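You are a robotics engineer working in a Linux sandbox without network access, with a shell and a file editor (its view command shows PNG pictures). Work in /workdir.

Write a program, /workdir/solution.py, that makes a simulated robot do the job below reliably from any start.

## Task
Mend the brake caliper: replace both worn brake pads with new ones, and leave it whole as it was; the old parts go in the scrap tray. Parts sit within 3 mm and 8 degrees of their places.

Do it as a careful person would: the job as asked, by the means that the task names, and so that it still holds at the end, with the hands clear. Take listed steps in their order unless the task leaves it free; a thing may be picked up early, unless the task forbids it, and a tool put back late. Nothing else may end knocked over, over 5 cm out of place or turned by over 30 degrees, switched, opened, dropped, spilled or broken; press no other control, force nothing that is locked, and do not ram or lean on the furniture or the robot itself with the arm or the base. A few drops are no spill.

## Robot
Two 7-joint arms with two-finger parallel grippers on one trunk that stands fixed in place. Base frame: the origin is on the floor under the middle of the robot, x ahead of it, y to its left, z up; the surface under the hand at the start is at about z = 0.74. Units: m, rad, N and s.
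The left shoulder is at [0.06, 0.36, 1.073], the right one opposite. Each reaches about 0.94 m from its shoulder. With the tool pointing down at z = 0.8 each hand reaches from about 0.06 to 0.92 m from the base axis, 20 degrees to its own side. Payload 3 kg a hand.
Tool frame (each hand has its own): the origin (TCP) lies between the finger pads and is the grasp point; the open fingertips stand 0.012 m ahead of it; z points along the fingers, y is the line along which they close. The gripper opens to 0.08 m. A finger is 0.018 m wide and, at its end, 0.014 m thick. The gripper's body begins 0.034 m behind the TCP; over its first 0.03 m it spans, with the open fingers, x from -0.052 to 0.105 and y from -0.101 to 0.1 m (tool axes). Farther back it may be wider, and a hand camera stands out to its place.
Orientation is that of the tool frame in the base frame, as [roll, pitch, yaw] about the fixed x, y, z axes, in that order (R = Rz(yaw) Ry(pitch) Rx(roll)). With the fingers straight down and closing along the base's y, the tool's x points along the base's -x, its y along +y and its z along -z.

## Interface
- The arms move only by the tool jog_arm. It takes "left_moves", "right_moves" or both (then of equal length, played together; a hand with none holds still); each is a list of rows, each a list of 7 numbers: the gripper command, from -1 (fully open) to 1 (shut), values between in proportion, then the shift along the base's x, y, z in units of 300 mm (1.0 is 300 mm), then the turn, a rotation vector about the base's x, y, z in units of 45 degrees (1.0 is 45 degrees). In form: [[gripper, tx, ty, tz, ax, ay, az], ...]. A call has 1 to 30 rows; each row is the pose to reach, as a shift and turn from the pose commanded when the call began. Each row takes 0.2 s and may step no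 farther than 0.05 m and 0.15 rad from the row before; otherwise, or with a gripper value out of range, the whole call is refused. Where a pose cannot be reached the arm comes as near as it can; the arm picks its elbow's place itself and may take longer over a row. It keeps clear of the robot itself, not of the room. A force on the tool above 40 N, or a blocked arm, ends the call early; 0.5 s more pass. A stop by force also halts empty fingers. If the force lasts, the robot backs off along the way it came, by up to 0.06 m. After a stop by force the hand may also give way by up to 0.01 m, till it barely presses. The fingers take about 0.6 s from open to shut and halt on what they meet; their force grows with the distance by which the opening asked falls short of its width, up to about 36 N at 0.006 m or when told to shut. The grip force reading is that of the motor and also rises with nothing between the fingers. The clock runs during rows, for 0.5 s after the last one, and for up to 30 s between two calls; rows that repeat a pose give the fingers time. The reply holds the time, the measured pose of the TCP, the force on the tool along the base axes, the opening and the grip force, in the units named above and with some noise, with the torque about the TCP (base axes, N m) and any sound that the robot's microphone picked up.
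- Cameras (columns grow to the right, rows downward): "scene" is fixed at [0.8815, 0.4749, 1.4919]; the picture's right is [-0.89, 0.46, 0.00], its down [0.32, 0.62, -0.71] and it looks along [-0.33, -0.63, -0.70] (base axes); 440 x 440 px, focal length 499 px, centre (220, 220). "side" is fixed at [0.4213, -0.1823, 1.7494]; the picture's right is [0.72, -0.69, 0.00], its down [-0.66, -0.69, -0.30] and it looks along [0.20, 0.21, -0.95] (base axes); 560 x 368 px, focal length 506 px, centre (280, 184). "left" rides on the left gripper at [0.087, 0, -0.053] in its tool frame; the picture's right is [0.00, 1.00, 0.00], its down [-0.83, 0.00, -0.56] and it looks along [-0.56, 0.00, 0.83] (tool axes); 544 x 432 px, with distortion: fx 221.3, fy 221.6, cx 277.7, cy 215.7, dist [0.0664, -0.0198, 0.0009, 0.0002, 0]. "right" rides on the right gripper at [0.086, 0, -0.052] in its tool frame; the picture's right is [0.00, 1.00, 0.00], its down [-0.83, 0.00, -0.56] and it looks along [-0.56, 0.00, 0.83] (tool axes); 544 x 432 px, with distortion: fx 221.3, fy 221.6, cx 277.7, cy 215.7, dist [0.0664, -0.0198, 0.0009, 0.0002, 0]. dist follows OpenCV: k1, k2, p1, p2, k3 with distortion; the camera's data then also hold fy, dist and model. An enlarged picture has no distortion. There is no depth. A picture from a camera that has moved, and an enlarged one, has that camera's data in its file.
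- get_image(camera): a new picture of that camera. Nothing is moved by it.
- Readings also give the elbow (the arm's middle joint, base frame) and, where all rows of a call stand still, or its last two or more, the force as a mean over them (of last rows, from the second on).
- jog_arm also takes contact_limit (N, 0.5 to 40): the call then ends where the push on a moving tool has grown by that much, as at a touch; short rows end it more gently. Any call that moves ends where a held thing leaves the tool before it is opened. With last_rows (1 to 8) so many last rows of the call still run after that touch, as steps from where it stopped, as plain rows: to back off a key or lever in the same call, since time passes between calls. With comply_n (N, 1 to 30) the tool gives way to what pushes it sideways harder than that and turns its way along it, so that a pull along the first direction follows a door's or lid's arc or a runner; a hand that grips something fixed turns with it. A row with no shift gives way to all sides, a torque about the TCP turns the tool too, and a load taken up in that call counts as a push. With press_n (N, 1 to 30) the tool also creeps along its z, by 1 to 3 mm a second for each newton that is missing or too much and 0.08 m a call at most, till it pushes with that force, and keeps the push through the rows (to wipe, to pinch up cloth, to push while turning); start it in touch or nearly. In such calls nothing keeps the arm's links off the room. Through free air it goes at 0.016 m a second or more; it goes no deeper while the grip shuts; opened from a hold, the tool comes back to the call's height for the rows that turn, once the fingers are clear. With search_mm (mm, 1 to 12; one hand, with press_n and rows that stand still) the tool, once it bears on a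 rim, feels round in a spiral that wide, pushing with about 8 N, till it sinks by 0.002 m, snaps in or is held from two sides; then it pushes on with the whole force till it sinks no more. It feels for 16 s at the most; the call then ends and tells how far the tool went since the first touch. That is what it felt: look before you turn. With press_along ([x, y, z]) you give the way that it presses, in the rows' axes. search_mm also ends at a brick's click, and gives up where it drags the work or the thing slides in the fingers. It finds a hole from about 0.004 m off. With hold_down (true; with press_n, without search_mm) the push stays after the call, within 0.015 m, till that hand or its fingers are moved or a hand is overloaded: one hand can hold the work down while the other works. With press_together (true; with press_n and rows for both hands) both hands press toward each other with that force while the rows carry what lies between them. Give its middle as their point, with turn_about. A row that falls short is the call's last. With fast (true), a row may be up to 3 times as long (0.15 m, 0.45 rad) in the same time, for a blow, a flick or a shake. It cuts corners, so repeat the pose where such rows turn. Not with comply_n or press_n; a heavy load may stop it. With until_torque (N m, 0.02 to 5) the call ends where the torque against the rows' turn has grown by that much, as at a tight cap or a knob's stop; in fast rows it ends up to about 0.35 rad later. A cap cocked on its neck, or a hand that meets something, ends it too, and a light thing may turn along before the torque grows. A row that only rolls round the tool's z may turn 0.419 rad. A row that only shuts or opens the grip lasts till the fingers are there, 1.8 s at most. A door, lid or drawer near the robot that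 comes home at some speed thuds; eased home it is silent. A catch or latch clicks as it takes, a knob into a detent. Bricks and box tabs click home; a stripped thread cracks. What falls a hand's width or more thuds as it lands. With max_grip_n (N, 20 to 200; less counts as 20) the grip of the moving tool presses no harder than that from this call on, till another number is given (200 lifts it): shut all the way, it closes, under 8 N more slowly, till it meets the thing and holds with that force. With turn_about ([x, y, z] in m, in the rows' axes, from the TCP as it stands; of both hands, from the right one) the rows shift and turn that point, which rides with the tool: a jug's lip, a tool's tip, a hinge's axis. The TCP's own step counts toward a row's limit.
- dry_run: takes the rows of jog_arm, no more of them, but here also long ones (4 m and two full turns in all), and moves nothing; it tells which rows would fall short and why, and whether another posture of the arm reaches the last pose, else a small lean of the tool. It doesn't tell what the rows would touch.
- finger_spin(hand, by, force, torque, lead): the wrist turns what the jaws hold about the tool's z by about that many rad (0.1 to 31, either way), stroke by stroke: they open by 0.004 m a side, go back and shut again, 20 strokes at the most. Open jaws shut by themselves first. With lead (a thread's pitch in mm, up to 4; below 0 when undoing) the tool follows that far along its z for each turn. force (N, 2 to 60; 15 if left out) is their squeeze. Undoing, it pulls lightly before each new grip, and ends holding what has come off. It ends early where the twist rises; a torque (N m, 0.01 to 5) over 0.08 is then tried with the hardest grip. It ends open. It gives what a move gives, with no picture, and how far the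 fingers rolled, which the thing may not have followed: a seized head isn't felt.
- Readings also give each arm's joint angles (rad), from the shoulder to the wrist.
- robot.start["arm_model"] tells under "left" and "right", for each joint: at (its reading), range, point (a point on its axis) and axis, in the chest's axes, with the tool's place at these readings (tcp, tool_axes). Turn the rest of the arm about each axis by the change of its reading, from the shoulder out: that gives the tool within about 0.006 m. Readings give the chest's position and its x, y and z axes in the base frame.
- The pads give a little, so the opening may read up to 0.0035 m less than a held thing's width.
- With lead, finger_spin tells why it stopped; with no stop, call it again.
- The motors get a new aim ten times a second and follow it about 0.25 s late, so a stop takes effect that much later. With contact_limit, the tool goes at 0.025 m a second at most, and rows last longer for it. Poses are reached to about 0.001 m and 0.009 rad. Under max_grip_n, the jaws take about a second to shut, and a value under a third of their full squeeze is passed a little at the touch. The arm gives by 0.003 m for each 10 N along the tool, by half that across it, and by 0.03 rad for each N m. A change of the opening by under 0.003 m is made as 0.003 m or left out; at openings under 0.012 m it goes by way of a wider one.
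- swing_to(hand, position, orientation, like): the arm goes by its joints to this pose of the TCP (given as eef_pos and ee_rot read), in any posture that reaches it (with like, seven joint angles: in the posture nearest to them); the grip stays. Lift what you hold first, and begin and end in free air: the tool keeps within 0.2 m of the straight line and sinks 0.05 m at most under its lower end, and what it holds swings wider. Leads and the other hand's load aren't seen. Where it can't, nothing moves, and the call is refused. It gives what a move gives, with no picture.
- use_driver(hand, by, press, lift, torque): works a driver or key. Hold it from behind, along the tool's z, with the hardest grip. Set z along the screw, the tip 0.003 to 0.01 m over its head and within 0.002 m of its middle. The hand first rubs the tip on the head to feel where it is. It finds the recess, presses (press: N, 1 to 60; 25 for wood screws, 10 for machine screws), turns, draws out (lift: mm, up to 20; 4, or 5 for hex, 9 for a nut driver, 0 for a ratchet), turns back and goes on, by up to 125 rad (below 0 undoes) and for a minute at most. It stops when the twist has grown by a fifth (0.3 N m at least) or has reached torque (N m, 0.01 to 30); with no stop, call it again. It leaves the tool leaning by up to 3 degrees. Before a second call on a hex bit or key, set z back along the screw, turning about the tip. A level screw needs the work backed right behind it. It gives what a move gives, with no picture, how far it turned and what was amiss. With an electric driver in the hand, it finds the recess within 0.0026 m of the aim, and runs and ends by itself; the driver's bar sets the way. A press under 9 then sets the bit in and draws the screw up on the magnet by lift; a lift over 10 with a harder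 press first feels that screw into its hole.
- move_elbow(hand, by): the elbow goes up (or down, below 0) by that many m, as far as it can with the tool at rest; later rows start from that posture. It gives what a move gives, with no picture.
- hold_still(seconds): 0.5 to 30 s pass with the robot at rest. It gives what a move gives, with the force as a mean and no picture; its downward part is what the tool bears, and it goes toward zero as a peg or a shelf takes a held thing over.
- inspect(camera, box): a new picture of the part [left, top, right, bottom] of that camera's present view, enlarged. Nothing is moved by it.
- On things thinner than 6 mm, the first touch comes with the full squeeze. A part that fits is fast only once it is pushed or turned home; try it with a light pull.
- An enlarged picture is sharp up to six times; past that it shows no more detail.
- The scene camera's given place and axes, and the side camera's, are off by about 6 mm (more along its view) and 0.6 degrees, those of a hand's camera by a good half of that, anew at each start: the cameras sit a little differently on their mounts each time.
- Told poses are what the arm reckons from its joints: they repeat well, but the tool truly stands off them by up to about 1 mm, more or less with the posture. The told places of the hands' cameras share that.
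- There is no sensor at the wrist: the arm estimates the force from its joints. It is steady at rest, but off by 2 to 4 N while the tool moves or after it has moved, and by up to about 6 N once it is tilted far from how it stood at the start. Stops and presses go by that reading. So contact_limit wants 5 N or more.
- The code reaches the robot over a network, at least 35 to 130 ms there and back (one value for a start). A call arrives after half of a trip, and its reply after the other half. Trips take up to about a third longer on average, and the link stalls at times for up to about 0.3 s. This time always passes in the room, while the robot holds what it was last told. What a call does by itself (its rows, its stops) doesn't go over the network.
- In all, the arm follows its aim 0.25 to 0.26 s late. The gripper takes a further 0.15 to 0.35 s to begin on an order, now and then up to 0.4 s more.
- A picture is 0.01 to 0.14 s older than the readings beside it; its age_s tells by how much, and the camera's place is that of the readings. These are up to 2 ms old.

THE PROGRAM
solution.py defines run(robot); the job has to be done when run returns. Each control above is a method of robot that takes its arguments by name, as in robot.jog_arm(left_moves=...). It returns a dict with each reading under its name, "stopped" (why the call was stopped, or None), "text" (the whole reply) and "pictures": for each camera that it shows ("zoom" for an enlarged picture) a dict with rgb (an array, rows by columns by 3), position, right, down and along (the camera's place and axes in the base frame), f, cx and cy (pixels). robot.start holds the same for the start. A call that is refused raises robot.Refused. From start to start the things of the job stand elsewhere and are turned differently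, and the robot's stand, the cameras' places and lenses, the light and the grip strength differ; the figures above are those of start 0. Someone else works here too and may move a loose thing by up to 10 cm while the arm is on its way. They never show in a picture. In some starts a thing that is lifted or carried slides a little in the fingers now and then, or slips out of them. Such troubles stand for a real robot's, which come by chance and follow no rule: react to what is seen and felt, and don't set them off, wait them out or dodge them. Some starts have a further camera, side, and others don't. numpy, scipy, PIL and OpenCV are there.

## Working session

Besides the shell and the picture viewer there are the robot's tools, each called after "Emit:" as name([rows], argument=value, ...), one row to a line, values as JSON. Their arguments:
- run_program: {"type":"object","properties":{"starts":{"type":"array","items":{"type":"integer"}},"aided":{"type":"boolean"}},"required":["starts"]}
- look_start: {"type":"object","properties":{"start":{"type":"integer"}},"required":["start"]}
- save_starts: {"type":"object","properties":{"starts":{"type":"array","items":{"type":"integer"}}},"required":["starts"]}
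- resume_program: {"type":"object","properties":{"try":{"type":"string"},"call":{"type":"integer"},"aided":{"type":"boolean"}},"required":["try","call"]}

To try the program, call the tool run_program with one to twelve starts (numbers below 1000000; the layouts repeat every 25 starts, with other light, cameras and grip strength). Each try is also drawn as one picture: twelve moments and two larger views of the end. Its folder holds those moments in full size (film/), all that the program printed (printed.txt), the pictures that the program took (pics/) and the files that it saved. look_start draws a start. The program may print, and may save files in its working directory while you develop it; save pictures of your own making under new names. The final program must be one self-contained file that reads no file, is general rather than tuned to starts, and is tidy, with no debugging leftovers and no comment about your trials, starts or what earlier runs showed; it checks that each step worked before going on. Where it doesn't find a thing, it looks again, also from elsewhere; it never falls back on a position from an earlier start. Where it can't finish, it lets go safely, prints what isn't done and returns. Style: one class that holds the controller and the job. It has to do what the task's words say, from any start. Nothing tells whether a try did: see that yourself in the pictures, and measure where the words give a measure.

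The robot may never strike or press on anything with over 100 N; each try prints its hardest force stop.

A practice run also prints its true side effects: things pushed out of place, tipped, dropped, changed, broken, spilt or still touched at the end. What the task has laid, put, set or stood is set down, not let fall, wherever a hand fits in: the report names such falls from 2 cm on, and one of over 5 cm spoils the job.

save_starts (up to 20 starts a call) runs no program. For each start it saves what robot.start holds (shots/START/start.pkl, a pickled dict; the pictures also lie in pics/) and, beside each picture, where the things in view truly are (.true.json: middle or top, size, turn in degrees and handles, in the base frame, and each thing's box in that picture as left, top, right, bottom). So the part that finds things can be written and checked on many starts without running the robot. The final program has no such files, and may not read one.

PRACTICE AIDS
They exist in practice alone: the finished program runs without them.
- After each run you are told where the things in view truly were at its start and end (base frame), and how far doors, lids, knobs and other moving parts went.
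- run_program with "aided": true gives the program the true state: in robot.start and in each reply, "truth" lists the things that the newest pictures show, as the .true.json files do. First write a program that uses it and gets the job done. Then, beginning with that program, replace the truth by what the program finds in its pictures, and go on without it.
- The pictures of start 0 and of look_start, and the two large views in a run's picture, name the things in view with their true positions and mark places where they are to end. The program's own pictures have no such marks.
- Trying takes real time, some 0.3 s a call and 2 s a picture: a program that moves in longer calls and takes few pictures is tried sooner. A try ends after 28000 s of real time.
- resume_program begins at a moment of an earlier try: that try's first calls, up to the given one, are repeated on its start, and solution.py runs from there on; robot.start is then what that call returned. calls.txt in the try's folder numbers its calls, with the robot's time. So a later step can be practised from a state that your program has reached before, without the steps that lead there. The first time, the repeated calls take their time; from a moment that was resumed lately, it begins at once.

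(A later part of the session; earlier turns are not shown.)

```bash
cd /workdir; sed -n 420,820p job.py
```

```text
BENCH_BELOW = 70                # the bench lies so far under the caliper's top
LANE = -125                     # loads cross the bench so far in front of the caliper's middle
CLEARING = pose(-205, 50, -BENCH_BELOW)     # open bench, where a fallen part is taken to be gripped anew
PAD_FOOT = (0, 0, -37.7)
FINGERTIPS = box((-8.75, 8.75), (-10, 10), (12,))
HAND = np.concatenate([box(range(-30, 31, 10), range(-100, 101, 10), (-34, -64)),
                       box((-53,), range(-100, 101, 10), (-47, -64)), box((60, 105), range(-40, 41, 10), (-57,))])
ASKEW = (15, 15, 12, 22, 28, 24)    # how far a part that has fallen is sought from its last place
ALL_ROUND, HALF_ROUND = range(0, 360, 30), range(-75, 90, 30)
ATTEMPTS = 12

# Blueness and redness against the bench.
STEEL_BLUE, BRIGHT_BLUE, RED, GREY, RUST = (0.93, -0.47), (1.35, -0.55), (-0.55, 0.62), (0.38, -0.15), (-0.2, 0.15)


def thing(name, body, middle, radius, colours, areas, rests, turns, seen=0.38, **more):
    """Description and state of a thing.

    Rests are the ways it can lie on the bench, each a body as it shows there and its pose over
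    the spot; turns are the headings to try; seen is the least edge score that counts as a find.
    """
    return SimpleNamespace(name=name, body=body, shown=body, middle=middle, radius=radius, colours=colours,
                           areas=areas, rests=rests, turns=turns, seen=seen, pose=None, near=AHEAD, seated=False,
                           dropped=False, **more)


def loose_part(*description, seat, grip, depth, width, opening, lift=35, strays=(np.eye(4),), **more):
    """A thing that has a seat on the caliper.

    It is taken with the TCP `depth` above its grip point, where it is `width` wide, and comes
    free after its lift. Strays are the ways it may have turned or shifted when it was dropped.
    """
    return thing(*description, seat=seat, grip=grip, depth=depth, width=width, opening=opening, lift=lift,
                 strays=strays, in_hand=None, park=None, misses=0, **more)


def pad(name, body, lining, colours, rests, side, **more):
    rests = [*rests, *((body, pose(z=height, ry=angle) @ pose(z=12))
                       for height, angle in ((1.77, -90), (lining, 90), (26, 0), (22, -45), (22, 45)))]
    tipped = [pose(0, -12 * way, -6, rx=42 * way) @ pose(z=12) for way in SIDES]
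    return loose_part(name, body, (0, 0, -12), 50, colours, (200, 5000), rests, ALL_ROUND, side=side,
                      seat=pose(9.75 * side, rz=90 + 90 * side), grip=(0, 0, 15.5), depth=0, width=19.5,
                      opening=30, lift=60, strays=[pose(), *tipped], **more)


def middle_of(item, where=None):
    return apply(item.pose if where is None else where, item.middle)


def wrapped(angle, centre):
    return (angle - centre + 180) % 360 - 180 + centre


class CaliperRepair:
    """Drives the two arms through the repair. A step that fails raises RuntimeError."""

    def __init__(self, robot):
        self.robot, self.reply, self.troubles = robot, robot.start, (RuntimeError, robot.Refused)
        self.left, self.right = self.arms = self.make_arm('left', 1), self.make_arm('right', -1)
        self.bench, self.work_area = 740.0, ((400, 950), (-480, 480))
        self.caliper = thing('caliper', CALIPER, (0, 0, -64), 130, [STEEL_BLUE], (9000, 40000),
                             [(CALIPER, pose(z=BENCH_BELOW))], (-25, 0, 25))
        self.tray = thing('scrap tray', TRAY, (0, 0, 20), 130, [RED], (9000, 45000), [(TRAY, pose())],
                          HALF_ROUND, seen=0.58)
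        self.cover = loose_part('dust cover', COVER, (0, 0, 18), 70, [GREY], (2500, 14000), [(COVER, pose())],
                                HALF_ROUND, seat=pose(), grip=(0, 0, 12), depth=6, width=61.6, opening=80)
        self.pin = loose_part('pad pin', PIN, (18, 0, 0), 50, [GREY], (150, 1500), [(PIN, pose(-18, 0, 5.5, ry=4))],
                              ALL_ROUND, seat=pose(-24.5, 0, 9), grip=(-10.5, 0, 0), depth=7.3, width=10.7,
                              opening=14, strays=[pose(), pose(-20), pose(-40)])
        rolls = [pose(z=6.5, ry=angle) @ pose(z=-6.5) for angle in (0, 90, -90, 180)]
        self.spring = loose_part('pad spring', SPRING, (0, 0, 6.5), 50, [GREY], (250, 2500),
                                 [(SPRING, rolled) for rolled in rolls], HALF_ROUND, seat=pose(), grip=(0, 0, 6.5),
                                 depth=10.5, width=52.6, opening=66, strays=rolls)
        self.worn = [pad(f'{name} worn pad', WORN_PAD, 3.9, [GREY, RUST], [], side, seen=0.33)
                     for name, side in (('near', -1), ('far', 1))]
        self.new = [pad(f'{name} new pad', NEW_PAD, 7.34, [BRIGHT_BLUE], [(RACKED_PAD, pose(z=46))], side)
                    for name, side in (('far', 1), ('near', -1))]
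        self.pads = self.worn + self.new
        self.parts = [self.cover, self.pin, self.spring, *self.pads]
        for part in self.parts:
            part.seated = part not in self.new

    def make_arm(self, name, side):
        picture = self.robot.start['pictures'][name]
        arm = SimpleNamespace(name=name, side=side, lens=picture, opening=80, held=None, held_width=0,
                              grip=None, lean=0, camera_error=np.eye(4), caliper=None)
        arm.aim = self.tool(arm)
        arm.mount = inv(arm.aim) @ camera_pose(picture)
        return arm

    # ----------------------------------------------------------------------------------- motion

    def tool(self, arm):
        return pose(*np.multiply(self.reply[f'{arm.name}_eef_pos'], 1000),
                    *np.degrees(self.reply[f'{arm.name}_ee_rot']))

    def width(self, arm):
        return self.reply[f'{arm.name}_grip_width'] * 1000

    @staticmethod
    def rows(arm, targets):
        """Rows for the robot, in which a turn goes on past half a circle instead of jumping back."""
        rows, last = [], np.zeros(3)
        for target in targets:
            shift, turn = difference(target, arm.aim)
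            last = turn * (1 - 360 / norm(turn)) if norm(turn - last) > 180 else turn
            rows.append([1 - arm.opening / 40, *map(float, shift / 300), *map(float, last / 45)])
        return {f'{arm.name}_moves': rows}

    def detour(self, arm, target):
        """The pose halfway, if one is needed to turn the wrist the way that it has room for."""
        start, end = (wrapped(heading(frame), -72 * arm.side) for frame in (arm.aim, target))
        x, y, z = (arm.aim[:3, 3] + target[:3, 3]) / 2
        return [pose(x, y, max(z, self.safe_level(arm)), rz=(start + end) / 2) @ DOWN] * int(abs(end - start) > 120)

    def reaches(self, arm, *targets):
        path = [*self.detour(arm, targets[0]), *targets]
        return 'fall short' not in self.robot.dry_run(**self.rows(arm, path))['text']

    def move(self, arm, target, step=40, hold=0, **options):
        """Go straight, `step` mm a row. Tells whether a touch (contact_limit) ended the move."""
        shift, turn = difference(target, arm.aim)
        count = max(1, int(np.ceil(max(norm(shift) / step, norm(turn) / 7.5))))
        path = [displaced(arm.aim, shift * k / count, turn * k / count) for k in range(1, count + 1)]
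        path += [target] * hold
        for first in range(0, len(path), 30):
            self.reply = self.robot.jog_arm(**self.rows(arm, path[first:first + 30]), **options)
            stopped, short = self.reply['stopped'], 'out of reach' in self.reply['text']
            arm.aim = self.tool(arm) if stopped or short else path[first:first + 30][-1]
            if stopped and 'left the tool' not in stopped and 'contact_limit' in options:
                return True
            if stopped and ('left the tool' not in stopped or arm.held):
                raise RuntimeError(stopped)
        return False

    def shift(self, arm, vector, **options):
        return self.move(arm, pose(*vector) @ arm.aim, **options)

    def approach(self, arm, target, way):
        """Come up to the target along a way, taking out the error that friction leaves."""
        error = np.zeros((2, 3))
        for back in (8, 4, 0):
            wanted = pose(*-way * back) @ target
            self.move(arm, displaced(wanted, *error), step=20)
            error += 0.7 * np.array(difference(wanted, self.tool(arm)))
            if norm(error[0]) > 4:
                raise RuntimeError('the hand falls short of its aim')
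        return displaced(target, *error)

    def open_to(self, arm, opening):
        arm.opening = opening
        self.move(arm, arm.aim, hold=3)

    @staticmethod
    def hang(arm, tool):
        """How far the hand and what it holds reach below the TCP."""
        load = apply(arm.held.in_hand, arm.held.body.points) if arm.held else FINGERTIPS
        return tool[2, 3] - apply(tool, np.concatenate([FINGERTIPS, HAND, load]))[:, 2].min()

    def safe_level(self, arm, by_caliper=True):
        """Height of the TCP at which the hand and its load clear the caliper, or else the loose things."""
        height = BENCH_BELOW + (48 if self.cover.seated else 32) if by_caliper else 45
        return self.bench + height + max(self.hang(arm, arm.aim), self.hang(arm, DOWN))

    def route(self, arm, target):
        """Waypoints from above the tool to above the target. A load goes low along the lane, over bare bench."""
        ends = arm.aim, target
        if not arm.held:
            return [at_level(end, max(self.safe_level(arm), target[2, 3], end[2, 3])) for end in ends]
        places = [apply(inv(arm.caliper), end[:3, 3]) for end in ends]
        low = self.safe_level(arm, norm(difference(*ends)[1]) > 30)
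        levels = [max(end[2, 3], self.safe_level(arm) if x > LANE + 25 and abs(y) < 150 else low)
                  for end, (x, y, _) in zip(ends, places)]
        if abs(places[0][1] - places[1][1]) < 100:
            return [at_level(end, max(levels)) for end in ends]
        legs = []
        for end, (x, _, _), level in zip(ends, places, levels):
            front = pose(*arm.caliper[:3, 0] * min(0, LANE - x)) @ end
            legs.append([at_level(end, level), at_level(front, level), at_level(front, low)])
        return legs[0] + legs[1][::-1]

    def travel(self, arm, target):
        """Rise, cross over and come down, keeping the elbow from swinging out sideways."""
        shift, turn = difference(target, arm.aim)
        waypoints = self.route(arm, target) if norm(shift[:2]) > 20 or norm(turn) > 30 else []
        for waypoint in (*waypoints, target):
            for goal in (*self.detour(arm, waypoint), waypoint):
                shift, turn = difference(goal, arm.aim)
                if norm(np.r_[shift, turn]) > (0.01 if goal is target else 2):
                    self.move(arm, goal, step=40 if norm(shift[:2]) > 20 else 18)
                    if self.reply[f'{arm.name}_elbow'][1] * arm.side > 0.42:
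                        self.reply = self.robot.move_elbow(hand=arm.name, by=0.1)
                        arm.aim = self.tool(arm)

    def with_room(self, arm, part, pivot, offset, floor, opening):
        """Tool pose at an offset from a pivot, with the fingers and their load above the floor; or None.

        It is slanted about the pivot's y axis as little as keeps the hand within reach, and clear
        of the bench and of all things but the part.
        """
        fingers = box((-5, 5), np.multiply(SIDES, opening / 2 + 7), (8, -2, -12))
        for slant in sorted(range(-180, 180, 6), key=abs):
            target = pivot @ pose(ry=slant) @ offset
            target = raised(target, max(0, floor + self.hang(arm, target) - target[2, 3]))
            points = apply(target, np.concatenate([fingers, HAND]))
            if (target[2, 2] < -0.25 and apply(target, HAND)[:, 2].min() > floor + 2
                    and not any(touches(*other, points, 2.5) for other in self.things_around(arm, part))
                    and self.reaches(arm, target)):
                return target
        return None

    def stand_by(self, arm):
        across = self.caliper.pose[1, 3] + 380 * arm.side
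        self.travel(arm, pose(450, across, self.bench + 300) @ DOWN)

    def use(self, arm):
        """Get an arm ready for work, with the other one out of the way."""
        self.stand_by(self.right if arm is self.left else self.left)
        if arm.caliper is None:
            self.prepare(arm)

    # ----------------------------------------------------------------------------------- seeing

    def look(self, arm, point=None, radius=0):
        """An enlarged picture of what lies within the radius of a point, or the whole view."""
        size = np.array(arm.lens['rgb'].shape[1::-1])
        centre, half = size / 2, size * 0.49
        if point is not None:
            seen = apply(inv(self.tool(arm) @ arm.mount @ arm.camera_error), point)
            scale = arm.lens['f'] / max(seen[2], 30)
            half = size * np.clip(radius * scale / size[1], 0.085, 0.49)
            centre = np.clip(seen[:2] * scale + (arm.lens['cx'], arm.lens['cy']), half, size - half)
        reply = self.robot.inspect(camera=arm.name, box=[*map(float, centre - half), *map(float, centre + half)])
        return make_view(reply['pictures']['zoom'], arm, self.width(arm))

    def place_of(self, arm, item, caliper=None):
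        """Where the arm expects a thing; None if that is not known."""
        if caliper is None:
            caliper = self.caliper.pose if arm.caliper is None else arm.caliper
        if item is self.caliper:
            return caliper
        if item is arm.held:
            return self.tool(arm) @ item.in_hand
        return caliper @ item.seat if item.seated else item.pose

    def things_around(self, arm, item, caliper=None):
        """Bodies and poses of the caliper and its parts, but for this one."""
        things = [(other.body, self.place_of(arm, other, caliper))
                  for other in (self.caliper, *self.parts) if other is not item]
        return [(body, where) for body, where in things if where is not None]

    def measure(self, arm, view, item, guess, spread, pivot=None, body=None):
        """Pose and score of a thing near the guess. Turns are about its middle unless a pivot is given."""
        others = [gripper_in(view), *self.things_around(arm, item, guess if item is self.caliper else None)]
        if pivot is None:
            pivot = pose(*middle_of(item, guess), rz=heading(guess))
        found, score = fit([(view, body or item.body, others)], guess, pivot, spread)
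        if item in self.pads:
            eye = apply(inv(found), view.eye[:3, 3])
            edge_on = abs(eye[0]) < 0.25 * norm(eye)
            twin = any(norm(middle_of(other) - middle_of(item, found)) < 8
                       for other in self.pads if other is not item and other.pose is not None)
            score *= not (edge_on or twin)
        return found, score

    def recognise(self, arm, item, spot):
        """Tell whether the thing is what shows at a spot, trying the ways in which it can rest there."""
        view = self.look(arm, spot, item.radius * 1.3)
        eye, floor, best = view.eye[:3, 3], self.bench, (None, item.seen + 0.05, None)

        def sighted(level):
            return eye + (spot - eye) * (level - eye[2]) / (spot[2] - eye[2])

        if item.dropped and norm(apply(inv(arm.caliper), sighted(floor + BENCH_BELOW + 8))[:2]) < 52:
            floor += BENCH_BELOW
        spread = (item.radius / 4, item.radius / 4, *((10, 4, 23) if item.dropped else (4, 0, 4)), 16)
        for body, rest in item.rests if item.dropped else item.rests[:1]:
            x, y, _ = sighted(floor + middle_of(item, rest)[2])
            for turn in item.turns if best[1] < 0.65 else ():
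                found, score = self.measure(arm, view, item, pose(x, y, floor, rz=turn) @ rest, spread, body=body)
                if score > best[1] and (body is not NEW_PAD or right_side_up(view, found)):
                    best = found, score, body
        if best[2]:
            item.pose, _, item.shown = best
        return bool(best[2])

    def scan(self, arm, item):
        """Look for a thing in the arm's whole view, first near its last place, and not where others lie."""
        level = self.bench + middle_of(item, item.rests[0][1])[2]
        grid = np.stack(np.meshgrid(*(np.arange(*limits) for limits in self.work_area), level), -1)[:, :, 0]
        view = self.look(arm)
        spots = patches(view, tints(view, self.bench), item.colours, grid, item.areas)
        for part in self.parts:
            if part is not item and part is not arm.held and part.pose is not None:
                place = project(view, apply(inv(view.eye), middle_of(part)))
                spots = [spot for spot in spots if norm(project(view, apply(inv(view.eye), spot)) - place) > 25]
        spots.sort(key=lambda spot: norm(spot[:2] - item.near[:2]))
        return any(self.recognise(arm, item, spot) for spot in spots[:5])

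    def find(self, arm, item, examine):
        """Examine a thing at its last place; if it is not there, look for it from several sides."""
        item.pose = self.place_of(arm, item)
        if item.pose is not None:
            if examine(arm, item):
                return
            item.near, item.seated = middle_of(item), False
        for dx, dy in ((-40, 0), (-110, 90), (-110, -90), (-170, 0), (0, 60), (0, -60)):
            eyrie = pose(max(item.near[0] + dx, 420), item.near[1] + dy, self.bench + 190) @ DOWN
            if self.reaches(arm, eyrie):
                self.travel(arm, eyrie)
                if self.scan(arm, item) and examine(arm, item):
                    return
        item.pose, item.dropped = None, item in self.parts
        raise RuntimeError(f'the {item.name} is nowhere to be seen')

    def survey(self):
        """Find the caliper, moving the hands only if it does not show from where they are."""
        if not any(self.scan(arm, self.caliper) for arm in self.arms):
            self.travel(self.left, pose(450, 380, self.bench + 310) @ DOWN)
            self.find(self.right, self.caliper, self.scan)
        x, y, top = self.caliper.pose[:3, 3]
        self.bench, self.work_area = top - BENCH_BELOW, ((x - 262, x + 100), (y - 480, y + 480))
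        self.tray.near = (x, y - 250)
        for part in self.parts:
            part.pose, part.near = self.place_of(self.left, part), (x, y + 230)

    def prepare(self, arm):
        """Calibrate the arm's camera on its own fingers and on the caliper."""
        caliper = self.caliper.pose
        arm.lean = next((lean for lean in (0, 8, 16) if self.reaches(
            arm, *(caliper @ pose(25, 0, z, ry=-lean) @ DOWN for z in (90, 15)))), 24)
        bodies = [(CALIPER, pose()), *((part.body, part.seat) for part in self.parts if part.seated)]
        for back in (150, 190, 120):
            self.travel(arm, caliper @ pose(-back, 90 * arm.side, 100) @ DOWN)
            finger_views, caliper_views, mounts = [], [], []
            for opening in (18, 45, 72):
                self.open_to(arm, opening)
                finger_views.append(self.look(arm, arm.aim[:3, 3], 22 + 0.45 * opening))
                mounts.append(inv(self.tool(arm)) @ finger_views[-1].told)
            for offset in ((-40, 70 * arm.side, 80), (-40, -30 * arm.side, 80), (0, 0, 70)):
                self.move(arm, caliper @ pose(*offset, ry=-arm.lean) @ DOWN, hold=1)
                caliper_views.append(self.look(arm, apply(caliper, (0, 0, -20)), 90))
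                mounts.append(inv(self.tool(arm)) @ caliper_views[-1].told)
            mean = np.mean([difference(mount, arm.mount) for mount in mounts], 0)
            arm.mount = displaced(arm.mount, *mean)
            for view in finger_views + caliper_views:
                view.tool = view.told @ inv(arm.mount)
            camera_error, found, score = calibrate(finger_views, caliper_views, caliper, bodies)
            if score > self.caliper.seen:
                arm.camera_error, arm.caliper, self.caliper.pose = camera_error, found, found
                self.bench = found[2, 3] - BENCH_BELOW
                return
        raise RuntimeError(f'the {arm.name} camera could not be calibrated')

    def choose_parking(self, arm):
        """Pick bare spots of the bench, with room for the hand, for the parts that go back in."""
        self.travel(arm, arm.caliper @ pose(-150, 240 * arm.side, 120) @ DOWN)
        view = self.look(arm)
        bare, square = norm(tints(view, self.bench), axis=2) < 0.3, box(range(-40, 41, 4), range(-40, 41, 4), (0,))
        spots = [arm.caliper @ pose(-185, y * arm.side, -BENCH_BELOW) for y in (280, 190, 370, 100, 10)]
        spots.sort(key=lambda spot: sampled(view, bare, apply(spot, square)).sum() < 0.9 * len(square))
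        self.spring.park, self.pin.park, self.cover.park = spots[:3]

    def measure_grip(self, arm, view=None):
        """Find how the held part sits in the fingers now."""
        part = arm.held
        view = view or self.look(arm, middle_of(part, self.place_of(arm, part)), part.radius)
        guess = view.tool @ part.in_hand
        found, score = self.measure(arm, view, part, guess, (6, 1, 7, 2, 14, 2), view.tool)
        if score < part.seen + 0.15:
            wider = self.measure(arm, view, part, guess, (14, 1.5, 14, 4, 45, 5), view.tool)
            found, score = wider if wider[1] > score + 0.03 else (found, score)
        if score < part.seen:
            raise RuntimeError(f'the {part.name} does not show in the fingers')
        part.in_hand = inv(view.tool) @ found

    def locate(self, arm, part, spread):
        """Measure a part near its last place, allowing it to lie askew if it does not show well."""
        view = self.look(arm, middle_of(part), part.radius)
        guesses = [part.pose @ stray for stray in part.strays] if part.dropped else [part.pose]

        def best_within(limits):
            results = [self.measure(arm, view, part, guess, limits, body=part.shown) for guess in guesses]
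            return max(results, key=lambda result: result[1] + 0.05 * (result is results[0]))

        found, score = best_within(spread)
        if part.dropped or score < part.seen + (0 if part.seated else 0.15):
            wider = best_within(np.multiply(ASKEW, (1, 1, 1, part is not self.pin, 1, 1)))
            found, score = wider if wider[1] > max(score, part.seen) + 0.06 else (found, score)
        if score > part.seen:
            part.pose = found
        return score > part.seen

    def examine(self, arm, part):
        """Measure a part from just behind its grip, or from above if it has to be pinched."""
        if not self.in_tray(part):
            grip = self.plan_grip(arm, part)
            above = pose(*middle_of(part) + (25, 0, 85)) @ DOWN
            arm.opening = grip.opening
            self.travel(arm, above if grip.kind == 'pinch' else grip.tool @ pose(z=-48))
        return self.locate(arm, part, (3, 3, 0.8, 2, 4, 4) if part.seated else (12, 12, 2, 2, 10, 20))
```

```bash
cd /workdir; sed -n 820,1200p job.py
```

```text
        return self.locate(arm, part, (3, 3, 0.8, 2, 4, 4) if part.seated else (12, 12, 2, 2, 10, 20))

    def examine_tray(self, arm, tray):
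        self.travel(arm, tray.pose @ pose(-10, 0, 100) @ DOWN)
        view = self.look(arm, middle_of(tray), tray.radius)
        found, score = self.measure(arm, view, tray, tray.pose, (15, 15, 1, 0, 0, 10))
        if score > tray.seen:
            tray.pose = found
        return score > tray.seen

    def confirm(self, arm, part, expected, spread, body=None):
        """Look at a part that has been let go, and note where it lies."""
        part.pose, part.shown = expected, body or part.body
        if not self.locate(arm, part, spread):
            part.dropped = True
            raise RuntimeError(f'the {part.name} is not where it was put')

    def in_tray(self, part):
        return (part in self.worn and self.tray.pose is not None
                and (abs(apply(inv(self.tray.pose), middle_of(part))) < (55, 75, 20)).all())

    # --------------------------------------------------------------------------------- handling

    @staticmethod
    def slant(part):
        """By how much a held part is turned in the fingers, its far end toward the camera."""
        return roll(DOWN @ part.in_hand @ pose(rz=heading(part.seat)))

    def grips(self, arm, part):
        """Ways to take a part, the best first: kind, pivot, the TCP's height over it, width, opening.

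        The proper grip faces forward when the part is in its seat. A new pad that lies flat in the
        clearing is taken by its shoulders, at a slant from which the hand can stand it up. The last
        resort is a pinch across the part's top.
        """
        flat = part in self.pads and abs(roll(part.pose)) > 50
        offset = inv(arm.caliper @ CLEARING) @ part.pose
        if flat and part in self.new and norm(offset[:3, 3]) < 40 and offset[0, 2] > 0.9:
            across = part.pose @ pose(z=-4, ry=-90, rz=180 * (roll(part.pose) < 0))
            yield 'shoulders', across @ pose(ry=47), 0, 43.5, 58
        if not flat and (part.seated or part.misses % 3 < 2):
            facing = part.pose @ pose(*part.grip, rz=heading(part.seat)) @ pose(ry=-arm.lean * (part in self.pads))
            spare = 8 * (abs(part.pose[2, 3] - self.bench - BENCH_BELOW) > 18)
            yield 'proper', facing, part.depth, part.width, min(part.opening + spare, 80)
        points = apply(part.pose, part.body.points)
        top = points[points[:, 2] > points[:, 2].max() - 10]
        outlines = [(turn, apply(pose(rz=-turn), top)) for turn in range(-90, 91, 15) if not part.seated]
        for turn, outline in sorted(outlines, key=lambda pair: np.ptp(pair[1][:, 1])):
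            low, high = outline.min(0), outline.max(0)
            width = high[1] - low[1]
            if width < 70:
                yield 'pinch', pose(rz=turn) @ pose(*(low + high)[:2] / 2, high[2]), 1, width, min(width + 14, 80)

    def plan_grip(self, arm, part):
        """The best grip for which the hand has room."""
        for kind, pivot, depth, width, opening in self.grips(arm, part):
            tool = self.with_room(arm, part, pivot, pose(z=depth) @ DOWN, self.bench + 0.5, opening)
            if tool is not None:
                return SimpleNamespace(kind=kind, tool=tool, width=width, opening=opening)
        raise RuntimeError(f'there is no room to take the {part.name}')

    def grasp(self, arm, part):
        """Close the fingers on a part that has just been measured."""
        grip = self.plan_grip(arm, part)
        arm.opening, way, pinch = grip.opening, grip.tool[:3, 2], grip.kind == 'pinch'
        part.misses += 1
        self.travel(arm, grip.tool @ pose(z=-40))
        behind = self.approach(arm, grip.tool @ pose(z=-18), way)
        self.move(arm, pose(*18 * way) @ behind, step=4, contact_limit=8)
        if (grip.tool - self.tool(arm))[:3, 3] @ way > (9 if pinch else 3.8):
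            raise RuntimeError(f'the fingers met something above the {part.name}')
        arm.opening = 0
        self.move(arm, arm.aim, max_grip_n=20 if part in self.worn else 200)
        self.move(arm, arm.aim, hold=1)
        if self.width(arm) < 1 if pinch else abs(self.width(arm) - grip.width) > 3:
            raise RuntimeError(f'the fingers missed the {part.name}')
        part.in_hand = inv(self.tool(arm)) @ part.pose
        if pinch and self.shift(arm, 10 * UP, step=2, contact_limit=8):
            raise RuntimeError(f'the {part.name} is caught')
        if part.shown is RACKED_PAD and part.park is None:
            for new in self.new:
                new.park = pose(*apply(part.pose, PAD_FOOT)[:2], self.bench, rz=heading(part.pose))
        arm.held, arm.held_width, arm.grip, part.seated, part.misses = part, self.width(arm), grip.kind, False, 0

    def withdraw(self, arm):
        """Take the held part clear of where it is: a threaded pin along its holes, all else upward."""
        where = self.place_of(arm, arm.held)
        x, y, z = (inv(arm.caliper @ self.pin.seat) @ where)[:3, 3]
        if arm.held is self.pin and x > -55 and np.hypot(y, z) < 5:
            self.shift(arm, -(64 + x) * arm.caliper[:3, 0], step=6)
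        else:
            way = where[:3, 2] if arm.held in self.pads and where[2, 2] > 0.85 else UP
            self.shift(arm, way * np.clip(self.safe_level(arm) - arm.aim[2, 3], 0, arm.held.lift), step=7)

    def let_go(self, arm, opening, back=48):
        arm.held = None
        self.open_to(arm, min(opening, 80))
        self.move(arm, arm.aim @ pose(z=-back), step=15)

    def lower(self, arm, target, start=8):
        """Bring the held part down on what lies under it, which should be at the target."""
        for nudge, limit in ((0, 5), (0, 8), (-1.5, 8), (1.5, 8)):
            self.move(arm, pose(nudge, 0, start) @ target, step=20)
            self.move(arm, pose(nudge, 0, -3) @ target, step=2, contact_limit=limit)
            if self.tool(arm)[2, 3] < target[2, 3] + 3:
                return
        raise RuntimeError(f'something lies under the {arm.held.name}')

    def laying(self, arm, part, spot):
        """Tool pose that puts the held part at a spot, turned as the spot is as far as the hand has room."""
        pivot = spot @ pose(*part.grip)
        target = self.with_room(arm, part, pivot, inv(part.in_hand @ pose(*part.grip)), self.bench, arm.held_width)
        if target is None:
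            raise RuntimeError(f'there is no room to put the {part.name} down')
        return target

    def set_aside(self, arm, part):
        """Lay a part on its spot of the bench, or stand a new pad in the rack with the hand in front of it."""
        body, rest = part.rests[0]
        spot, start = part.park @ rest, 24 if part in self.new else 8
        if part in self.new and (spot @ inv(part.in_hand))[0, 2] < 0:
            spot = spot @ pose(5.6, rz=180)
        self.travel(arm, raised(self.laying(arm, part, spot), start + 7))
        self.measure_grip(arm)
        self.lower(arm, self.laying(arm, part, spot), start)
        self.let_go(arm, arm.held_width + 16)
        self.confirm(arm, part, spot, (12, 12, 2, 2, 4, 20), body)
        if part is self.spring and abs(roll(part.pose)) > 45:
            raise RuntimeError('the pad spring lies rolled over')
        part.dropped = False

    def tray_spot(self, arm, part):
        self.find(arm, self.tray, self.examine_tray)
        return at_level(self.tray.pose @ pose(0, 35 * part.side), self.bench + 4)

    def tow(self, arm, part):
        """Put a pinched part down in the clearing, its top end ahead; or in the tray if it is a worn pad."""
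        if part in self.worn:
            spot = self.tray_spot(arm, part)
        else:
            spot = arm.caliper @ CLEARING @ pose(rz=180 * (part in self.new and part.in_hand[0, 2] > 0))
        self.travel(arm, raised(spot @ DOWN, self.hang(arm, DOWN) + 35))
        self.move(arm, raised(spot @ DOWN, 12), step=3, contact_limit=5)
        part.pose, part.near, part.dropped = None, spot[:3, 3], True
        self.let_go(arm, arm.held_width + 12)

    def scrap(self, arm, part):
        """Stand a worn pad on its edge in the tray, and let it swing down in the fingers till it almost lies."""
        spot = self.tray_spot(arm, part) @ pose(25)
        self.measure_grip(arm)
        foot = apply(part.in_hand, PAD_FOOT)
        length, lean = np.hypot(foot[0], foot[2]), np.degrees(np.arctan2(foot[0], foot[2]))

        def swung(pad_tilt, tool_tilt):
            return spot @ pose(ry=-pad_tilt) @ pose(z=length, ry=pad_tilt - tool_tilt) @ DOWN

        first = max(25 - lean, 15)
        self.move(arm, raised(swung(first, first + lean), 40))
        self.lower(arm, raised(swung(first, first + lean), 1))
        for pad_tilt, tool_tilt in ((30, 22), (35, 19), (45, 12), (55, 6), (65, 0), (72, 0)):
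            self.move(arm, raised(swung(pad_tilt, tool_tilt), -1), step=4)
        lying, part.dropped = spot @ pose(PAD_FOOT[2], 0, 3, ry=-90) @ pose(rz=heading(part.seat)), False
        self.let_go(arm, arm.held_width + 12, 70)
        self.confirm(arm, part, lying, (14, 8, 2.5, 2, 5, 15))
        self.find(arm, self.tray, self.examine_tray)
        if not self.in_tray(part):
            raise RuntimeError(f'the {part.name} is not in the tray')

    def line_up(self, arm, part, way, distance):
        """Hold a part at a distance from its seat, and measure it and the caliper in one picture."""
        self.travel(arm, pose(*-way * distance) @ arm.caliper @ part.seat @ inv(part.in_hand))
        view = self.look(arm, middle_of(part, pose(*-way * distance / 2) @ arm.caliper @ part.seat), 65)
        self.measure_grip(arm, view)
        found, score = self.measure(arm, view, self.caliper, arm.caliper, (1.2, 1.2, 1.2, 0, 0, 0.4))
        return found if score > self.caliper.seen else arm.caliper

    def slide_in(self, arm, part, way, entry, standoff, nudges, limit, slack):
        """Slide a part along a way to within `slack` of its seat, with a light push.

        Where it catches, it is drawn back, measured again and tried with the next nudge sideways.
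        Gives the tool's pose for the part at home.
        """
        for number, nudge in enumerate(nudges):
            caliper = self.line_up(arm, part, way, standoff + 3 * number)
            home = caliper @ pose(*nudge) @ part.seat @ inv(part.in_hand)
            start = self.approach(arm, pose(*-way * entry) @ home, way)
            self.move(arm, pose(*way * (entry + 1)) @ start, step=3, contact_limit=limit)
            if (home - self.tool(arm))[:3, 3] @ way < slack:
                return caliper @ part.seat @ inv(part.in_hand)
            self.move(arm, start, step=8)
        raise RuntimeError(f'the {part.name} does not go in')

    def press_home(self, arm, way, home, overshoot, limit):
        """Push firmly toward the tool's pose at home, and tell whether the part was heard to snap in."""
        self.shift(arm, way * ((home - self.tool(arm))[:3, 3] @ way + overshoot), step=3, contact_limit=limit)
        snapped = 'snap' in self.reply['text']
        self.move(arm, self.tool(arm))
        return snapped

    def leave_seated(self, arm, part):
        self.let_go(arm, part.opening)
        seat, part.dropped = arm.caliper @ part.seat, False
        self.confirm(arm, part, seat, (4, 3, 4, 3, 6, 4))
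        if norm(middle_of(part) - middle_of(part, seat)) > 2.3 or norm(difference(part.pose, seat)[1]) > 6.5:
            raise RuntimeError(f'the {part.name} is not seated')
        part.seated = True

    def fit_pad(self, arm, part):
        """Slide the pad in where its slot leaves it most play, then set it back against the piston."""
        nudges = [(dx - 1.15 * part.side, dy, 0) for dx, dy in ((0, 0), (1, 0), (-1, 0), (0, 1.2), (0, -1.2))]
        home = self.slide_in(arm, part, -UP, 42, 60, nudges, 8, 2.5)
        self.shift(arm, UP)
        self.shift(arm, np.append((home - self.tool(arm))[:2, 3], 0))
        self.shift(arm, -2.5 * UP, step=2, contact_limit=5)
        self.leave_seated(arm, part)

    def fit_spring(self, arm, part):
        """Pass the spring between the pads' tabs edge first, then level it, which spreads them."""
        caliper = self.line_up(arm, part, -UP, 32)

        def holding(x, z, tilt):
            return caliper @ pose(x, 0, z, ry=-tilt) @ inv(part.in_hand)

        self.move(arm, holding(3, 30, 38))
        self.approach(arm, holding(3, 25, 38), -UP)
        for target in (holding(2.2, 21, 38), holding(0, 17, 38), holding(0, 11, 38)):
            if self.move(arm, target, step=3, contact_limit=8):
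                raise RuntimeError('the pad spring catches on a pad')
        self.move(arm, holding(0, 11, 19))
        self.move(arm, holding(0, 11, 0))
        self.lower(arm, holding(0, 0, 0))
        self.leave_seated(arm, part)

    def fit_pin(self, arm, part):
        """Thread the pin and push it home, if need be with the shut fingertips on its head."""
        way = arm.caliper[:3, 0]
        nudges = [(0, dy, dz) for dy, dz in ((0, 0), (0, 1.2), (0, -1.2), (1, 0), (-1, 0))]
        home = self.slide_in(arm, part, way, 54, 74, nudges, 10, 28)
        if not self.press_home(arm, way, home, 4, 20):
            part.pose = arm.caliper @ part.seat
            self.let_go(arm, part.opening, 16)
            arm.opening, home = 0, part.pose @ pose(-21.2, 0, 6.5) @ DOWN
            self.move(arm, pose(*-34 * way + 16 * UP) @ home, hold=3)
            self.approach(arm, pose(*-34 * way) @ home, -UP)
            if not any(self.press_home(arm, way, home, 10, limit) for limit in (28, 34)):
                raise RuntimeError('the pad pin did not snap in')
            self.shift(arm, -6 * way)
        self.leave_seated(arm, part)

    def fit_cover(self, arm, part):
        nudges = [(dx, dy, 0) for dx, dy in ((0, 0), (1, 0), (-1, 0), (0, 1), (0, -1))]
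        home = self.slide_in(arm, part, -UP, 22, 32, nudges, 8, 4)
        if not any(self.press_home(arm, -UP, home, 14 + extra, 34 + extra) for extra in (0, 3)):
            raise RuntimeError('the dust cover did not snap on')
        self.leave_seated(arm, part)

    # -------------------------------------------------------------------------------------- job

    def recover(self, arm, part):
        """After a failed step: keep what is still held, else note where it fell, and get clear."""
        arm.aim = self.tool(arm)
        if arm.held and abs(self.width(arm) - arm.held_width) < 3.5:
            self.withdraw(arm)
            return
        if arm.held:
            part.near, part.dropped = middle_of(part, self.place_of(arm, part)), True
            places = [place for place in (part.pose, arm.caliper @ part.seat)
                      if norm((middle_of(part, place) - part.near)[:2]) < 55]
            part.pose = places[0] if places else None
        self.let_go(arm, max(part.opening, arm.opening, self.width(arm) + 5 * (arm.opening == 0)), 30)

    def attempt(self, arm, part, deliver):
        """Take a part, unless it is held, and deliver it. A bad grip is changed first."""
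        self.use(arm)
        if not arm.held:
            self.find(arm, part, self.examine)
            if self.in_tray(part):
                return True
            self.grasp(arm, part)
            self.withdraw(arm)
        askew = arm.grip != 'proper' or abs(self.slant(part)) > (45 if part in self.pads else 18)
        if arm.grip == 'pinch':
            self.tow(arm, part)
        elif askew and deliver not in (self.set_aside, self.scrap):
            self.set_aside(arm, part)
        else:
            deliver(arm, part)
            return True
        return False

    def carry(self, arm, part, deliver):
        """Deliver a part, starting again from wherever it is when a step fails."""
        failed = False
        for _ in range(ATTEMPTS):
            try:
                if failed:
                    self.recover(arm, part)
                failed = False
                if self.attempt(arm, part, deliver):
                    return
            except self.troubles as trouble:
                print(f'{part.name}: {trouble}')
                failed = True
        raise RuntimeError(f'gave up on the {part.name}')

    def abandon(self, arm):
        """Set down what the arm holds, open its fingers and take it out of the way."""
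        if arm.held:
            self.withdraw(arm)
            self.travel(arm, arm.caliper @ pose(-170, 90 * arm.side, 0) @ DOWN)
            self.shift(arm, -BENCH_BELOW * UP, step=3, contact_limit=6)
        self.let_go(arm, self.width(arm) + 10)
        self.stand_by(arm)

    def repair(self, to_do):
        """Do the job, striking each step off the list once it has been checked."""
        self.survey()
        main = self.left if self.caliper.pose[1, 3] > 15 else self.right
        self.use(main)
        self.choose_parking(main)
        while to_do:
            _, arm, part, deliver = to_do[0]
            self.carry(arm or main, part, deliver)
            to_do.pop(0)
        self.stand_by(main)

    def work(self):
        to_do = [*(('take off', None, part, self.set_aside) for part in (self.cover, self.pin, self.spring)),
                 *(('scrap', self.right, part, self.scrap) for part in self.worn),
                 *(('fit', self.left, part, self.fit_pad) for part in self.new),
                 ('refit', None, self.spring, self.fit_spring), ('refit', None, self.pin, self.fit_pin),
                 ('refit', None, self.cover, self.fit_cover)]
        try:
            self.repair(to_do)
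        except self.troubles as trouble:
            print(f'Stopped: {trouble}. Not done:', ', '.join(f'{verb} the {part.name}' for verb, _, part, _ in to_do))
            for arm in self.arms if self.caliper.pose is not None else ():
                with suppress(*self.troubles):
                    self.abandon(arm)


def run(robot):
    CaliperRepair(robot).work()
```

```bash
cd /workdir; cat tools/lg.sh; cat dev/wrap.py; ls runs | tail -20; tools/lg.sh 033_start28 262 292 200
```

```text
#!/bin/bash
# lg.sh run from to : log lines of calls from..to
awk -v a=$2 -v b=$3 '/^[0-9]+ /{n=$1} n>=a&&n<=b' /workdir/runs/$1/log.txt | grep -v "^[0-9]* LOOK" | sed -E 's/  +/ /g; s/stopped in row ([0-9]+) \((left|right) hand\): the force on the tool changed.*/TOUCH\1/; s/ ey -?[0-9.]+//' | cut -c1-${4:-170}
"""development wrapper: logs calls, fits and truth; the job itself never sees the truth"""
import sys, os, pickle, traceback, importlib, time
sys.path[:0]=['/workdir']
import numpy as np, cv2
import job
importlib.reload(job)
from job import *
np.set_printoptions(precision=1,suppress=True,linewidth=250)
def six(M):
    import warnings
    with warnings.catch_warnings():
        warnings.simplefilter('ignore'); return np.r_[M[:3,3],Rotation.from_matrix(M[:3,:3]).as_euler('xyz',degrees=True)]
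class Spy:
    def __init__(s,robot):
        s.r=robot; s.start=robot.start; s.Refused=robot.Refused; s.log=open('log.txt','w'); s.n=0; s.known={}; s.truth=None; s.events=[]; s.t=0
    def say(s,*a): print(*a,file=s.log,flush=True)
    def __getattr__(s,name):
        f=getattr(s.r,name)
        def call(**kw):
            s.n+=1
            try: q=f(**kw)
            except Exception as e: s.say(s.n,name,'EXC',e); raise
            st=[fr.name for fr in traceback.extract_stack() if fr.filename.endswith('job.py')][2:]
            s.t=q.get('clock',s.t)
            if name in('jog_arm','move_elbow','swing_to'):
                h=kw.get('hand') or ('left' if 'left_moves' in kw else 'right')
                extra=[l for l in q['text'].split('\n') if l and not l.startswith(('left_','right_','clock','chest','left joints allow','right joints allow','stops so far'))]
                P=pose(*np.array(q[h+'_eef_pos'])*1000,*np.degrees(q[h+'_ee_rot']))
                s.say(s.n,'/'.join(x for x in st if x not in('move','carry','work')),h[0],'t',q['clock'],six(P@DOWN),'F',np.array(q[h+'_contact_force']),'w %.1f g %.0f'%(q[h+'_grip_width']*1000,q[h+'_finger_force']),'ey %.2f'%q[h+'_elbow'][1],' | '.join(x[:110] for x in extra))
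            elif name=='dry_run':
                if 'fall short' in q['text']: s.say(s.n,'dry_run',q['text'][:150].replace('\n',' '))
            else:
                s.say(s.n,'LOOK','/'.join(st[2:]))
                s.truth=q.get('truth')
                for t in s.truth or ():
                    if 'centre' in t and t['name']!='leaflet':
                        k=(t['name'],tuple(t['centre']),t['yaw'],t['tilt'])
                        if k not in s.known: s.say('        T',*k)
                        s.known[k]=1
            return q
        return call
def run(robot, tweak=None):
    spy=Spy(robot); fits=[]; views=[]; real=job.fit; names={id(v):k for k,v in vars(job).items() if isinstance(v,SimpleNamespace)}
    def fit(looks,guess,pivot,spread):
        F,sc=real(looks,guess,pivot,spread); v,body,others=looks[0]; nm=names.get(id(body),'fingers')
        st=[fr.name for fr in traceback.extract_stack() if fr.filename.endswith('job.py') and fr.name not in('measure','<genexpr>')]
        if not hasattr(v,'k'):
            v.k=len(views); views.append(dict(rgb=v.rgb,focal=v.focal,centre=v.centre,eye=v.eye,tool=v.tool,width=v.width,call=spy.n,truth=spy.truth))
        P,_=visible_edges(v,body,F,others)
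        fits.append(dict(k=v.k,name=nm,by=st[-1],F=F,score=sc,guess=guess,pivot=pivot,spread=spread,px=project(v,apply(inv(v.eye)@F,P)),others=[(names.get(id(b)),w) for b,w in others]))
        if st[-1]!='scan' or sc>.35: spy.say('      fit v%d'%v.k,st[-1],nm,'%.2f'%sc,six(F),'d',six(inv(pivot)@F@inv(guess)@pivot))
        return F,sc
    job.fit=fit
    def pr(*a): spy.say('PRINT',*a); print(f'[{spy.n}]',*[str(x)[:110] for x in a])
    job.print=pr
    try:
        if tweak: tweak(job,spy)
        else: job.run(spy)
    except Exception:
        spy.say(traceback.format_exc()); print(traceback.format_exc()[-500:])
    finally:
        job.fit=real; pickle.dump(dict(views=views,fits=fits),open('fits.pkl','wb'))
027_start9
028_start1
029_start26
029_start31
029_start32
029_start33
030_start26
030_start31
030_start32
031_start26
032_start26
032_start31
032_start32
032_start35
033_start26
033_start28
033_start31
033_start32
033_start33
033_start35
262 attempt/find/travel l t 441.9 [419.4 -9.5 929.1 0.2 0.1 -0.1] F [-0.8 0.2 0.3] w 55.2 g 0 
 T new brake pad (0.4, -0.01, 0.744) -89.0 90
 fit v28 recognise RACKED_PAD 0.24 [400.5 -8.1 784.8 0.5 12.1 0.6] d [ 5.7 1.3 -0.6 0.5 12.1 0.6]
 fit v28 recognise RACKED_PAD 0.23 [400.3 -9.8 786.8 0.5 12.1 21.6] d [ 4.3 -3.9 1.4 0.5 12.1 -8.4]
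 fit v28 recognise RACKED_PAD 0.09 [395.6 0. 785.5 -0.1 19.1 52. ] d [ 5.9 2.4 0.5 -0.1 19.1 -8. ]
 fit v28 recognise RACKED_PAD 0.14 [396.5 -3.2 786.7 0.6 -3.2 90.4] d [ 6.9 -4.1 1.1 0.6 -3.2 0.4]
 fit v28 recognise RACKED_PAD 0.24 [396.8 -20.8 786.8 -1.5 3.9 124.4] d [-12.9 1.5 1.2 -1.5 3.9 4.4]
 fit v28 recognise RACKED_PAD 0.17 [399.8 -9.9 787. 0.8 -12.9 158.2] d [ -4.1 -2.8 1.6 0.8 -12.9 8.2]
 fit v28 recognise RACKED_PAD 0.31 [400.5 -8.5 783.9 -0.6 -23.1 176. ] d [ -3.6 -1.3 -0.9 -0.6 -23.1 -4. ]
 fit v28 recognise RACKED_PAD 0.20 [ 401. -10.6 786.2 -1.1 -10.3 -160.5] d [ -4.8 4.8 0.7 -1.1 -10.3 -10.5]
 fit v28 recognise RACKED_PAD 0.22 [ 396.4 1.8 787.3 -0.2 6.6 -122.8] d [-13.1 -2. 1.7 -0.2 6.6 -2.8]
 fit v28 recognise RACKED_PAD 0.12 [387.5 -24.6 788.1 -0.6 19.2 -89. ] d [11.3 -5. 3.1 -0.6 19.2 1. ]
 fit v28 recognise RACKED_PAD 0.19 [392.5 -14.7 787.6 0.5 -1.5 -54.8] d [ 5. -2.3 2. 0.5 -1.5 5.2]
 fit v28 recognise RACKED_PAD 0.18 [400.4 -9.7 785.9 -0.6 11.9 -22.5] d [ 4.8 3.3 0.4 -0.6 11.9 7.5]
 fit v28 recognise NEW_PAD 0.13 [ 391.3 -21.9 741.2 179.5 -82.4 -177.7] d [ 2. -12.7 1.3 0.1 -7.6 1.8]
 fit v28 recognise NEW_PAD 0.14 [ 391.9 -22.4 735.1 -179.6 -77.9 -139.5] d [ -3.4 -4.9 -3.8 -0.1 -12.1 10.8]
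 fit v28 recognise NEW_PAD 0.14 [ 389.4 -20.9 739.8 178.8 -70. -122.7] d [ -5.1 3.5 2.4 0.4 -20. -3.9]
 fit v28 recognise NEW_PAD 0.18 [393.9 -19.9 747.5 -0.3 -63. 90.9] d [-0.3 7.5 0.6 -0.2 27. 0.5]
 fit v28 recognise NEW_PAD 0.18 [412.7 -1.7 740.5 170.3 -88.7 -34.6] d [ 12. -10.2 -0.7 0.2 -1.3 15.8]
 fit v28 recognise NEW_PAD 0.30 [411.6 -6.9 739.5 7.6 -87. 159.2] d [ 3.4 -3.4 -2.6 0.4 3. 16.8]
 fit v28 recognise NEW_PAD 0.62 [ 408.9 -9.2 747.2 -178.5 -87.7 -0.9] d [ 4.4 0.4 6.2 -0.1 -2.3 0.7]
 fit v28 recognise NEW_PAD 0.29 [411.5 -11.1 740.2 177.8 -87.8 15.5] d [ 3.7 3.6 -0.8 0.1 -2.2 -16.7]
 fit v28 recognise NEW_PAD 0.16 [ 413. -16.4 739.9 -3.5 -89.6 -130.2] d [ 12.3 11.1 -1.6 -0. 0.4 -13.7]
 fit v28 recognise NEW_PAD 0.16 [389.3 -2.6 730.4 179.6 -64.6 91. ] d [ 4.6 -11.8 -5.9 0.2 -25.4 0.6]
 fit v28 recognise NEW_PAD 0.12 [ 390.6 3.2 734. -179.5 -72.7 130.1] d [ -4.6 -1. -3.9 -0.2 -17.3 10.7]
 fit v28 recognise NEW_PAD 0.10 [390.3 3.3 739.9 1.5 -85.3 -41.1] d [-3.8 3.1 -2.5 0.1 4.7 -9.6]
 fit v28 recognise NEW_PAD 0.87 [408.3 -9.2 748. 165.2 89.5 165.9] d [-3.3 -0.4 1.1 0.1 0.5 0.6]
 fit v28 recognise NEW_PAD 0.30 [ 410. -11.4 744.7 179.6 84.1 -165.8] d [ -3.7 -4.1 -1.1 0. 5.9 -15.4]
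 fit v28 recognise NEW_PAD 0.28 [ 411.5 -16.4 744.3 179.7 85.7 -136.2] d [-12. -10.7 -1.8 0. 4.3 -15.9]
 fit v28 recognise NEW_PAD 0.22 [394.6 1.8 738.3 179.9 63.1 -94.2] d [ 0.1 5.9 -3.3 0.1 26.9 -4.1]
 fit v28 recognise NEW_PAD 0.10 [386.2 -2.2 738.6 179.5 69. -68.1] d [ 1.4 9.8 -4.1 0.2 21. -7.6]
 fit v28 recognise NEW_PAD 0.17 [389.5 -3.8 747.3 -8.5 88.9 136.9] d [-0.6 1.6 0. -0.2 -1.1 -4.6]
 fit v28 recognise NEW_PAD 0.23 [388.5 2.6 748.8 179.7 87.4 0.5] d [ -0.8 -11.7 2.4 0. 2.6 0.8]
 fit v28 recognise NEW_PAD 0.15 [389.8 -15.2 745.7 179.1 88.1 34.6] d [-0.3 -0.6 -0.9 0. 1.9 5.5]
 fit v28 recognise NEW_PAD 0.19 [389.1 -20.6 741.2 179.6 73.4 55.1] d [ 4. -2.4 -2.4 0.1 16.6 -4.5]
 fit v28 recognise NEW_PAD 0.22 [394.3 -22.1 738.3 179.9 68.4 94.2] d [ 2. -6.2 -4.3 0. 21.6 4.2]
 fit v28 recognise NEW_PAD 0.21 [ 411.5 -1.6 745. -176.7 84.2 138.8] d [-12. 10.7 -0.8 -0.3 5.8 15.5]
 fit v28 recognise NEW_PAD 0.34 [ 409.7 -7. 745.4 -177.7 85.3 169. ] d [-3.8 3.3 -0.7 -0.2 4.7 16.7]
266 attempt/find/examine/travel l t 471.2 [439.1 -9.2 853.5 0.2 47.7 0.6] F [0.1 0.3 1.2] w 58.0 g 0 
267 attempt/find/examine/travel l t 472.6 [439.4 -8.7 787. 0.2 47.7 0.6] F [0.2 0.8 0.9] w 58.0 g 0 
 fit v29 best_within NEW_PAD 0.87 [409.2 -9.6 747.7 177.3 88.9 178. ] d [ 0.9 -0.4 -0.2 -0.1 0.6 0.1]
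 fit v29 best_within NEW_PAD 0.07 [414.9 -7.1 747.9 151.6 89.2 172.1] d [ -8.4 -11.3 -0.1 -0. 0.5 -22.1]
 fit v29 best_within NEW_PAD 0.07 [ 413.7 -12. 747.9 -167.2 88.9 172.4] d [-8.9 10. 0. -0. 0.6 21. ]
 fit v29 best_within NEW_PAD 0.88 [ 409.2 -9.5 747.1 -176.3 87.9 -175.5] d [ 0.9 -0.4 -0.6 -0.3 1.6 0.2]
 fit v29 best_within NEW_PAD 0.32 [ 409.8 -12.2 744.9 -156.7 71.2 -136.9] d [-15. -11.5 0.3 -8.1 16.9 -24. ]
 fit v29 best_within NEW_PAD 0.36 [ 409.5 -7.1 748.3 -170.1 87.2 175.2] d [-14.8 10. 0.8 -0.3 2.3 26.6]
270 attempt/grasp/travel l t 481.9 [434.3 -9.1 781.1 0.2 48.1 0.6] F [1.1 1.1 1.6] w 58.0 g 0 
271 attempt/grasp/approach l t 482.6 [424.4 -9.2 771.7 0.2 48.1 0.6] F [2.2 0.2 0.9] w 58.0 g 0 
272 attempt/grasp/approach l t 483.4 [421.7 -9.5 769.5 0.2 48. 1.2] F [ 1. -0.2 0.9] w 58.0 g 0 
273 attempt/grasp/approach l t 484.1 [418.7 -9.3 766.6 0.2 48.1 1.1] F [0.7 0.5 0.9] w 58.0 g 0 
274 attempt/grasp l t 485.7 [405.3 -9.4 755. -0.3 48. 0.4] F [ 1.5 -0.3 1.5] w 58.0 g 0 
275 attempt/grasp l t 487.1 [405.3 -9.3 755. -0.1 48. 0.4] F [1. 0.2 0.5] w 43.4 g 30 
276 attempt/grasp l t 488.0 [405.3 -9.3 755. -0.1 48. 0.4] F [0.8 0.4 0.5] w 43.4 g 30 
277 attempt/withdraw/shift l t 490.4 [405. -9.5 814.7 -0.1 48. 0.4] F [ 0.7 0.9 -0.8] w 43.4 g 30 
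279 attempt/set_aside/travel l t 491.8 [405. -9.6 873.4 -0.1 48. 0.5] F [ 0.2 0.2 -0.4] w 43.4 g 30 
280 attempt/set_aside/travel l t 495.6 [467.9 128.4 864.6 1.9 -35.3 -2. ] F [-0.7 -2.5 0.1] w 43.4 g 29 the left forearm leant on something, up to 136 N | hardest press of base, trunk or arm so far: 4
PRINT far new pad: stopped in row 13 (left hand): the arm was blocked (forearm on something outside); the commanded pose is now the measured one
281 recover/withdraw/shift l t 496.4 [468.4 128.4 866. 1.9 -35.3 -1.9] F [-0.6 -1.7 0.4] w 43.4 g 30 the left forearm leant on something, up to 30 N | hardest press of base, trunk or arm so far: 47 N 
PRINT far new pad: stopped in row 2 (left hand): the arm was blocked; the commanded pose is now the measured one
282 recover/withdraw/shift l t 497.4 [469.1 128.1 876.5 1.8 -35.3 -1.8] F [-0.7 -1.3 -0.6] w 43.4 g 30 the left forearm leant on something, up to 10 N | hardest press of base, trunk or arm so far: 47 
284 attempt/set_aside/travel l t 498.3 [486.1 129.6 876.8 1.8 -37. -2.1] F [-1. -1.8 0.9] w 43.4 g 30 the left forearm leant on something, up to 24 N | hardest press of base, trunk or arm so far: 47 N
PRINT far new pad: stopped in row 2 (left hand): the arm was blocked; the commanded pose is now the measured one
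285 recover/withdraw/shift l t 499.1 [486.1 129.6 876.8 1.8 -37. -2.1] F [-0.8 -1.7 0.9] w 43.4 g 30 the left forearm leant on something, up to 14 N | hardest press of base, trunk or arm so far: 47 N
287 attempt/set_aside/travel l t 500.0 [490.4 129.5 878.4 2. -37.5 -2.3] F [-1.1 -1.5 0.1] w 43.4 g 31 the left forearm leant on something, up to 34 N | hardest press of base, trunk or arm so far: 47 
PRINT far new pad: stopped in row 2 (left hand): the arm was blocked (forearm on something outside); the commanded pose is now the measured one
288 recover/withdraw/shift l t 500.7 [490.3 129.4 878.4 2. -37.5 -2.3] F [-1.1 -1.4 0.1] w 43.4 g 30 the left forearm leant on something, up to 22 N | hardest press of base, trunk or arm so far: 47 N
290 attempt/set_aside/travel l t 501.6 [495.3 129.6 879.1 2.4 -38.3 -2.7] F [-0.7 -1.4 0.2] w 43.4 g 30 the left forearm leant on something, up to 40 N | hardest press of base, trunk or arm so far: 47
PRINT far new pad: stopped in row 2 (left hand): the arm was blocked; the commanded pose is now the measured one
291 recover/withdraw/shift l t 502.3 [495.3 129.6 879.1 2.4 -38.3 -2.7] F [-0.8 -1.5 0.1] w 43.4 g 30 the left forearm leant on something, up to 26 N | hardest press of base, trunk or arm so far: 47 N
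```

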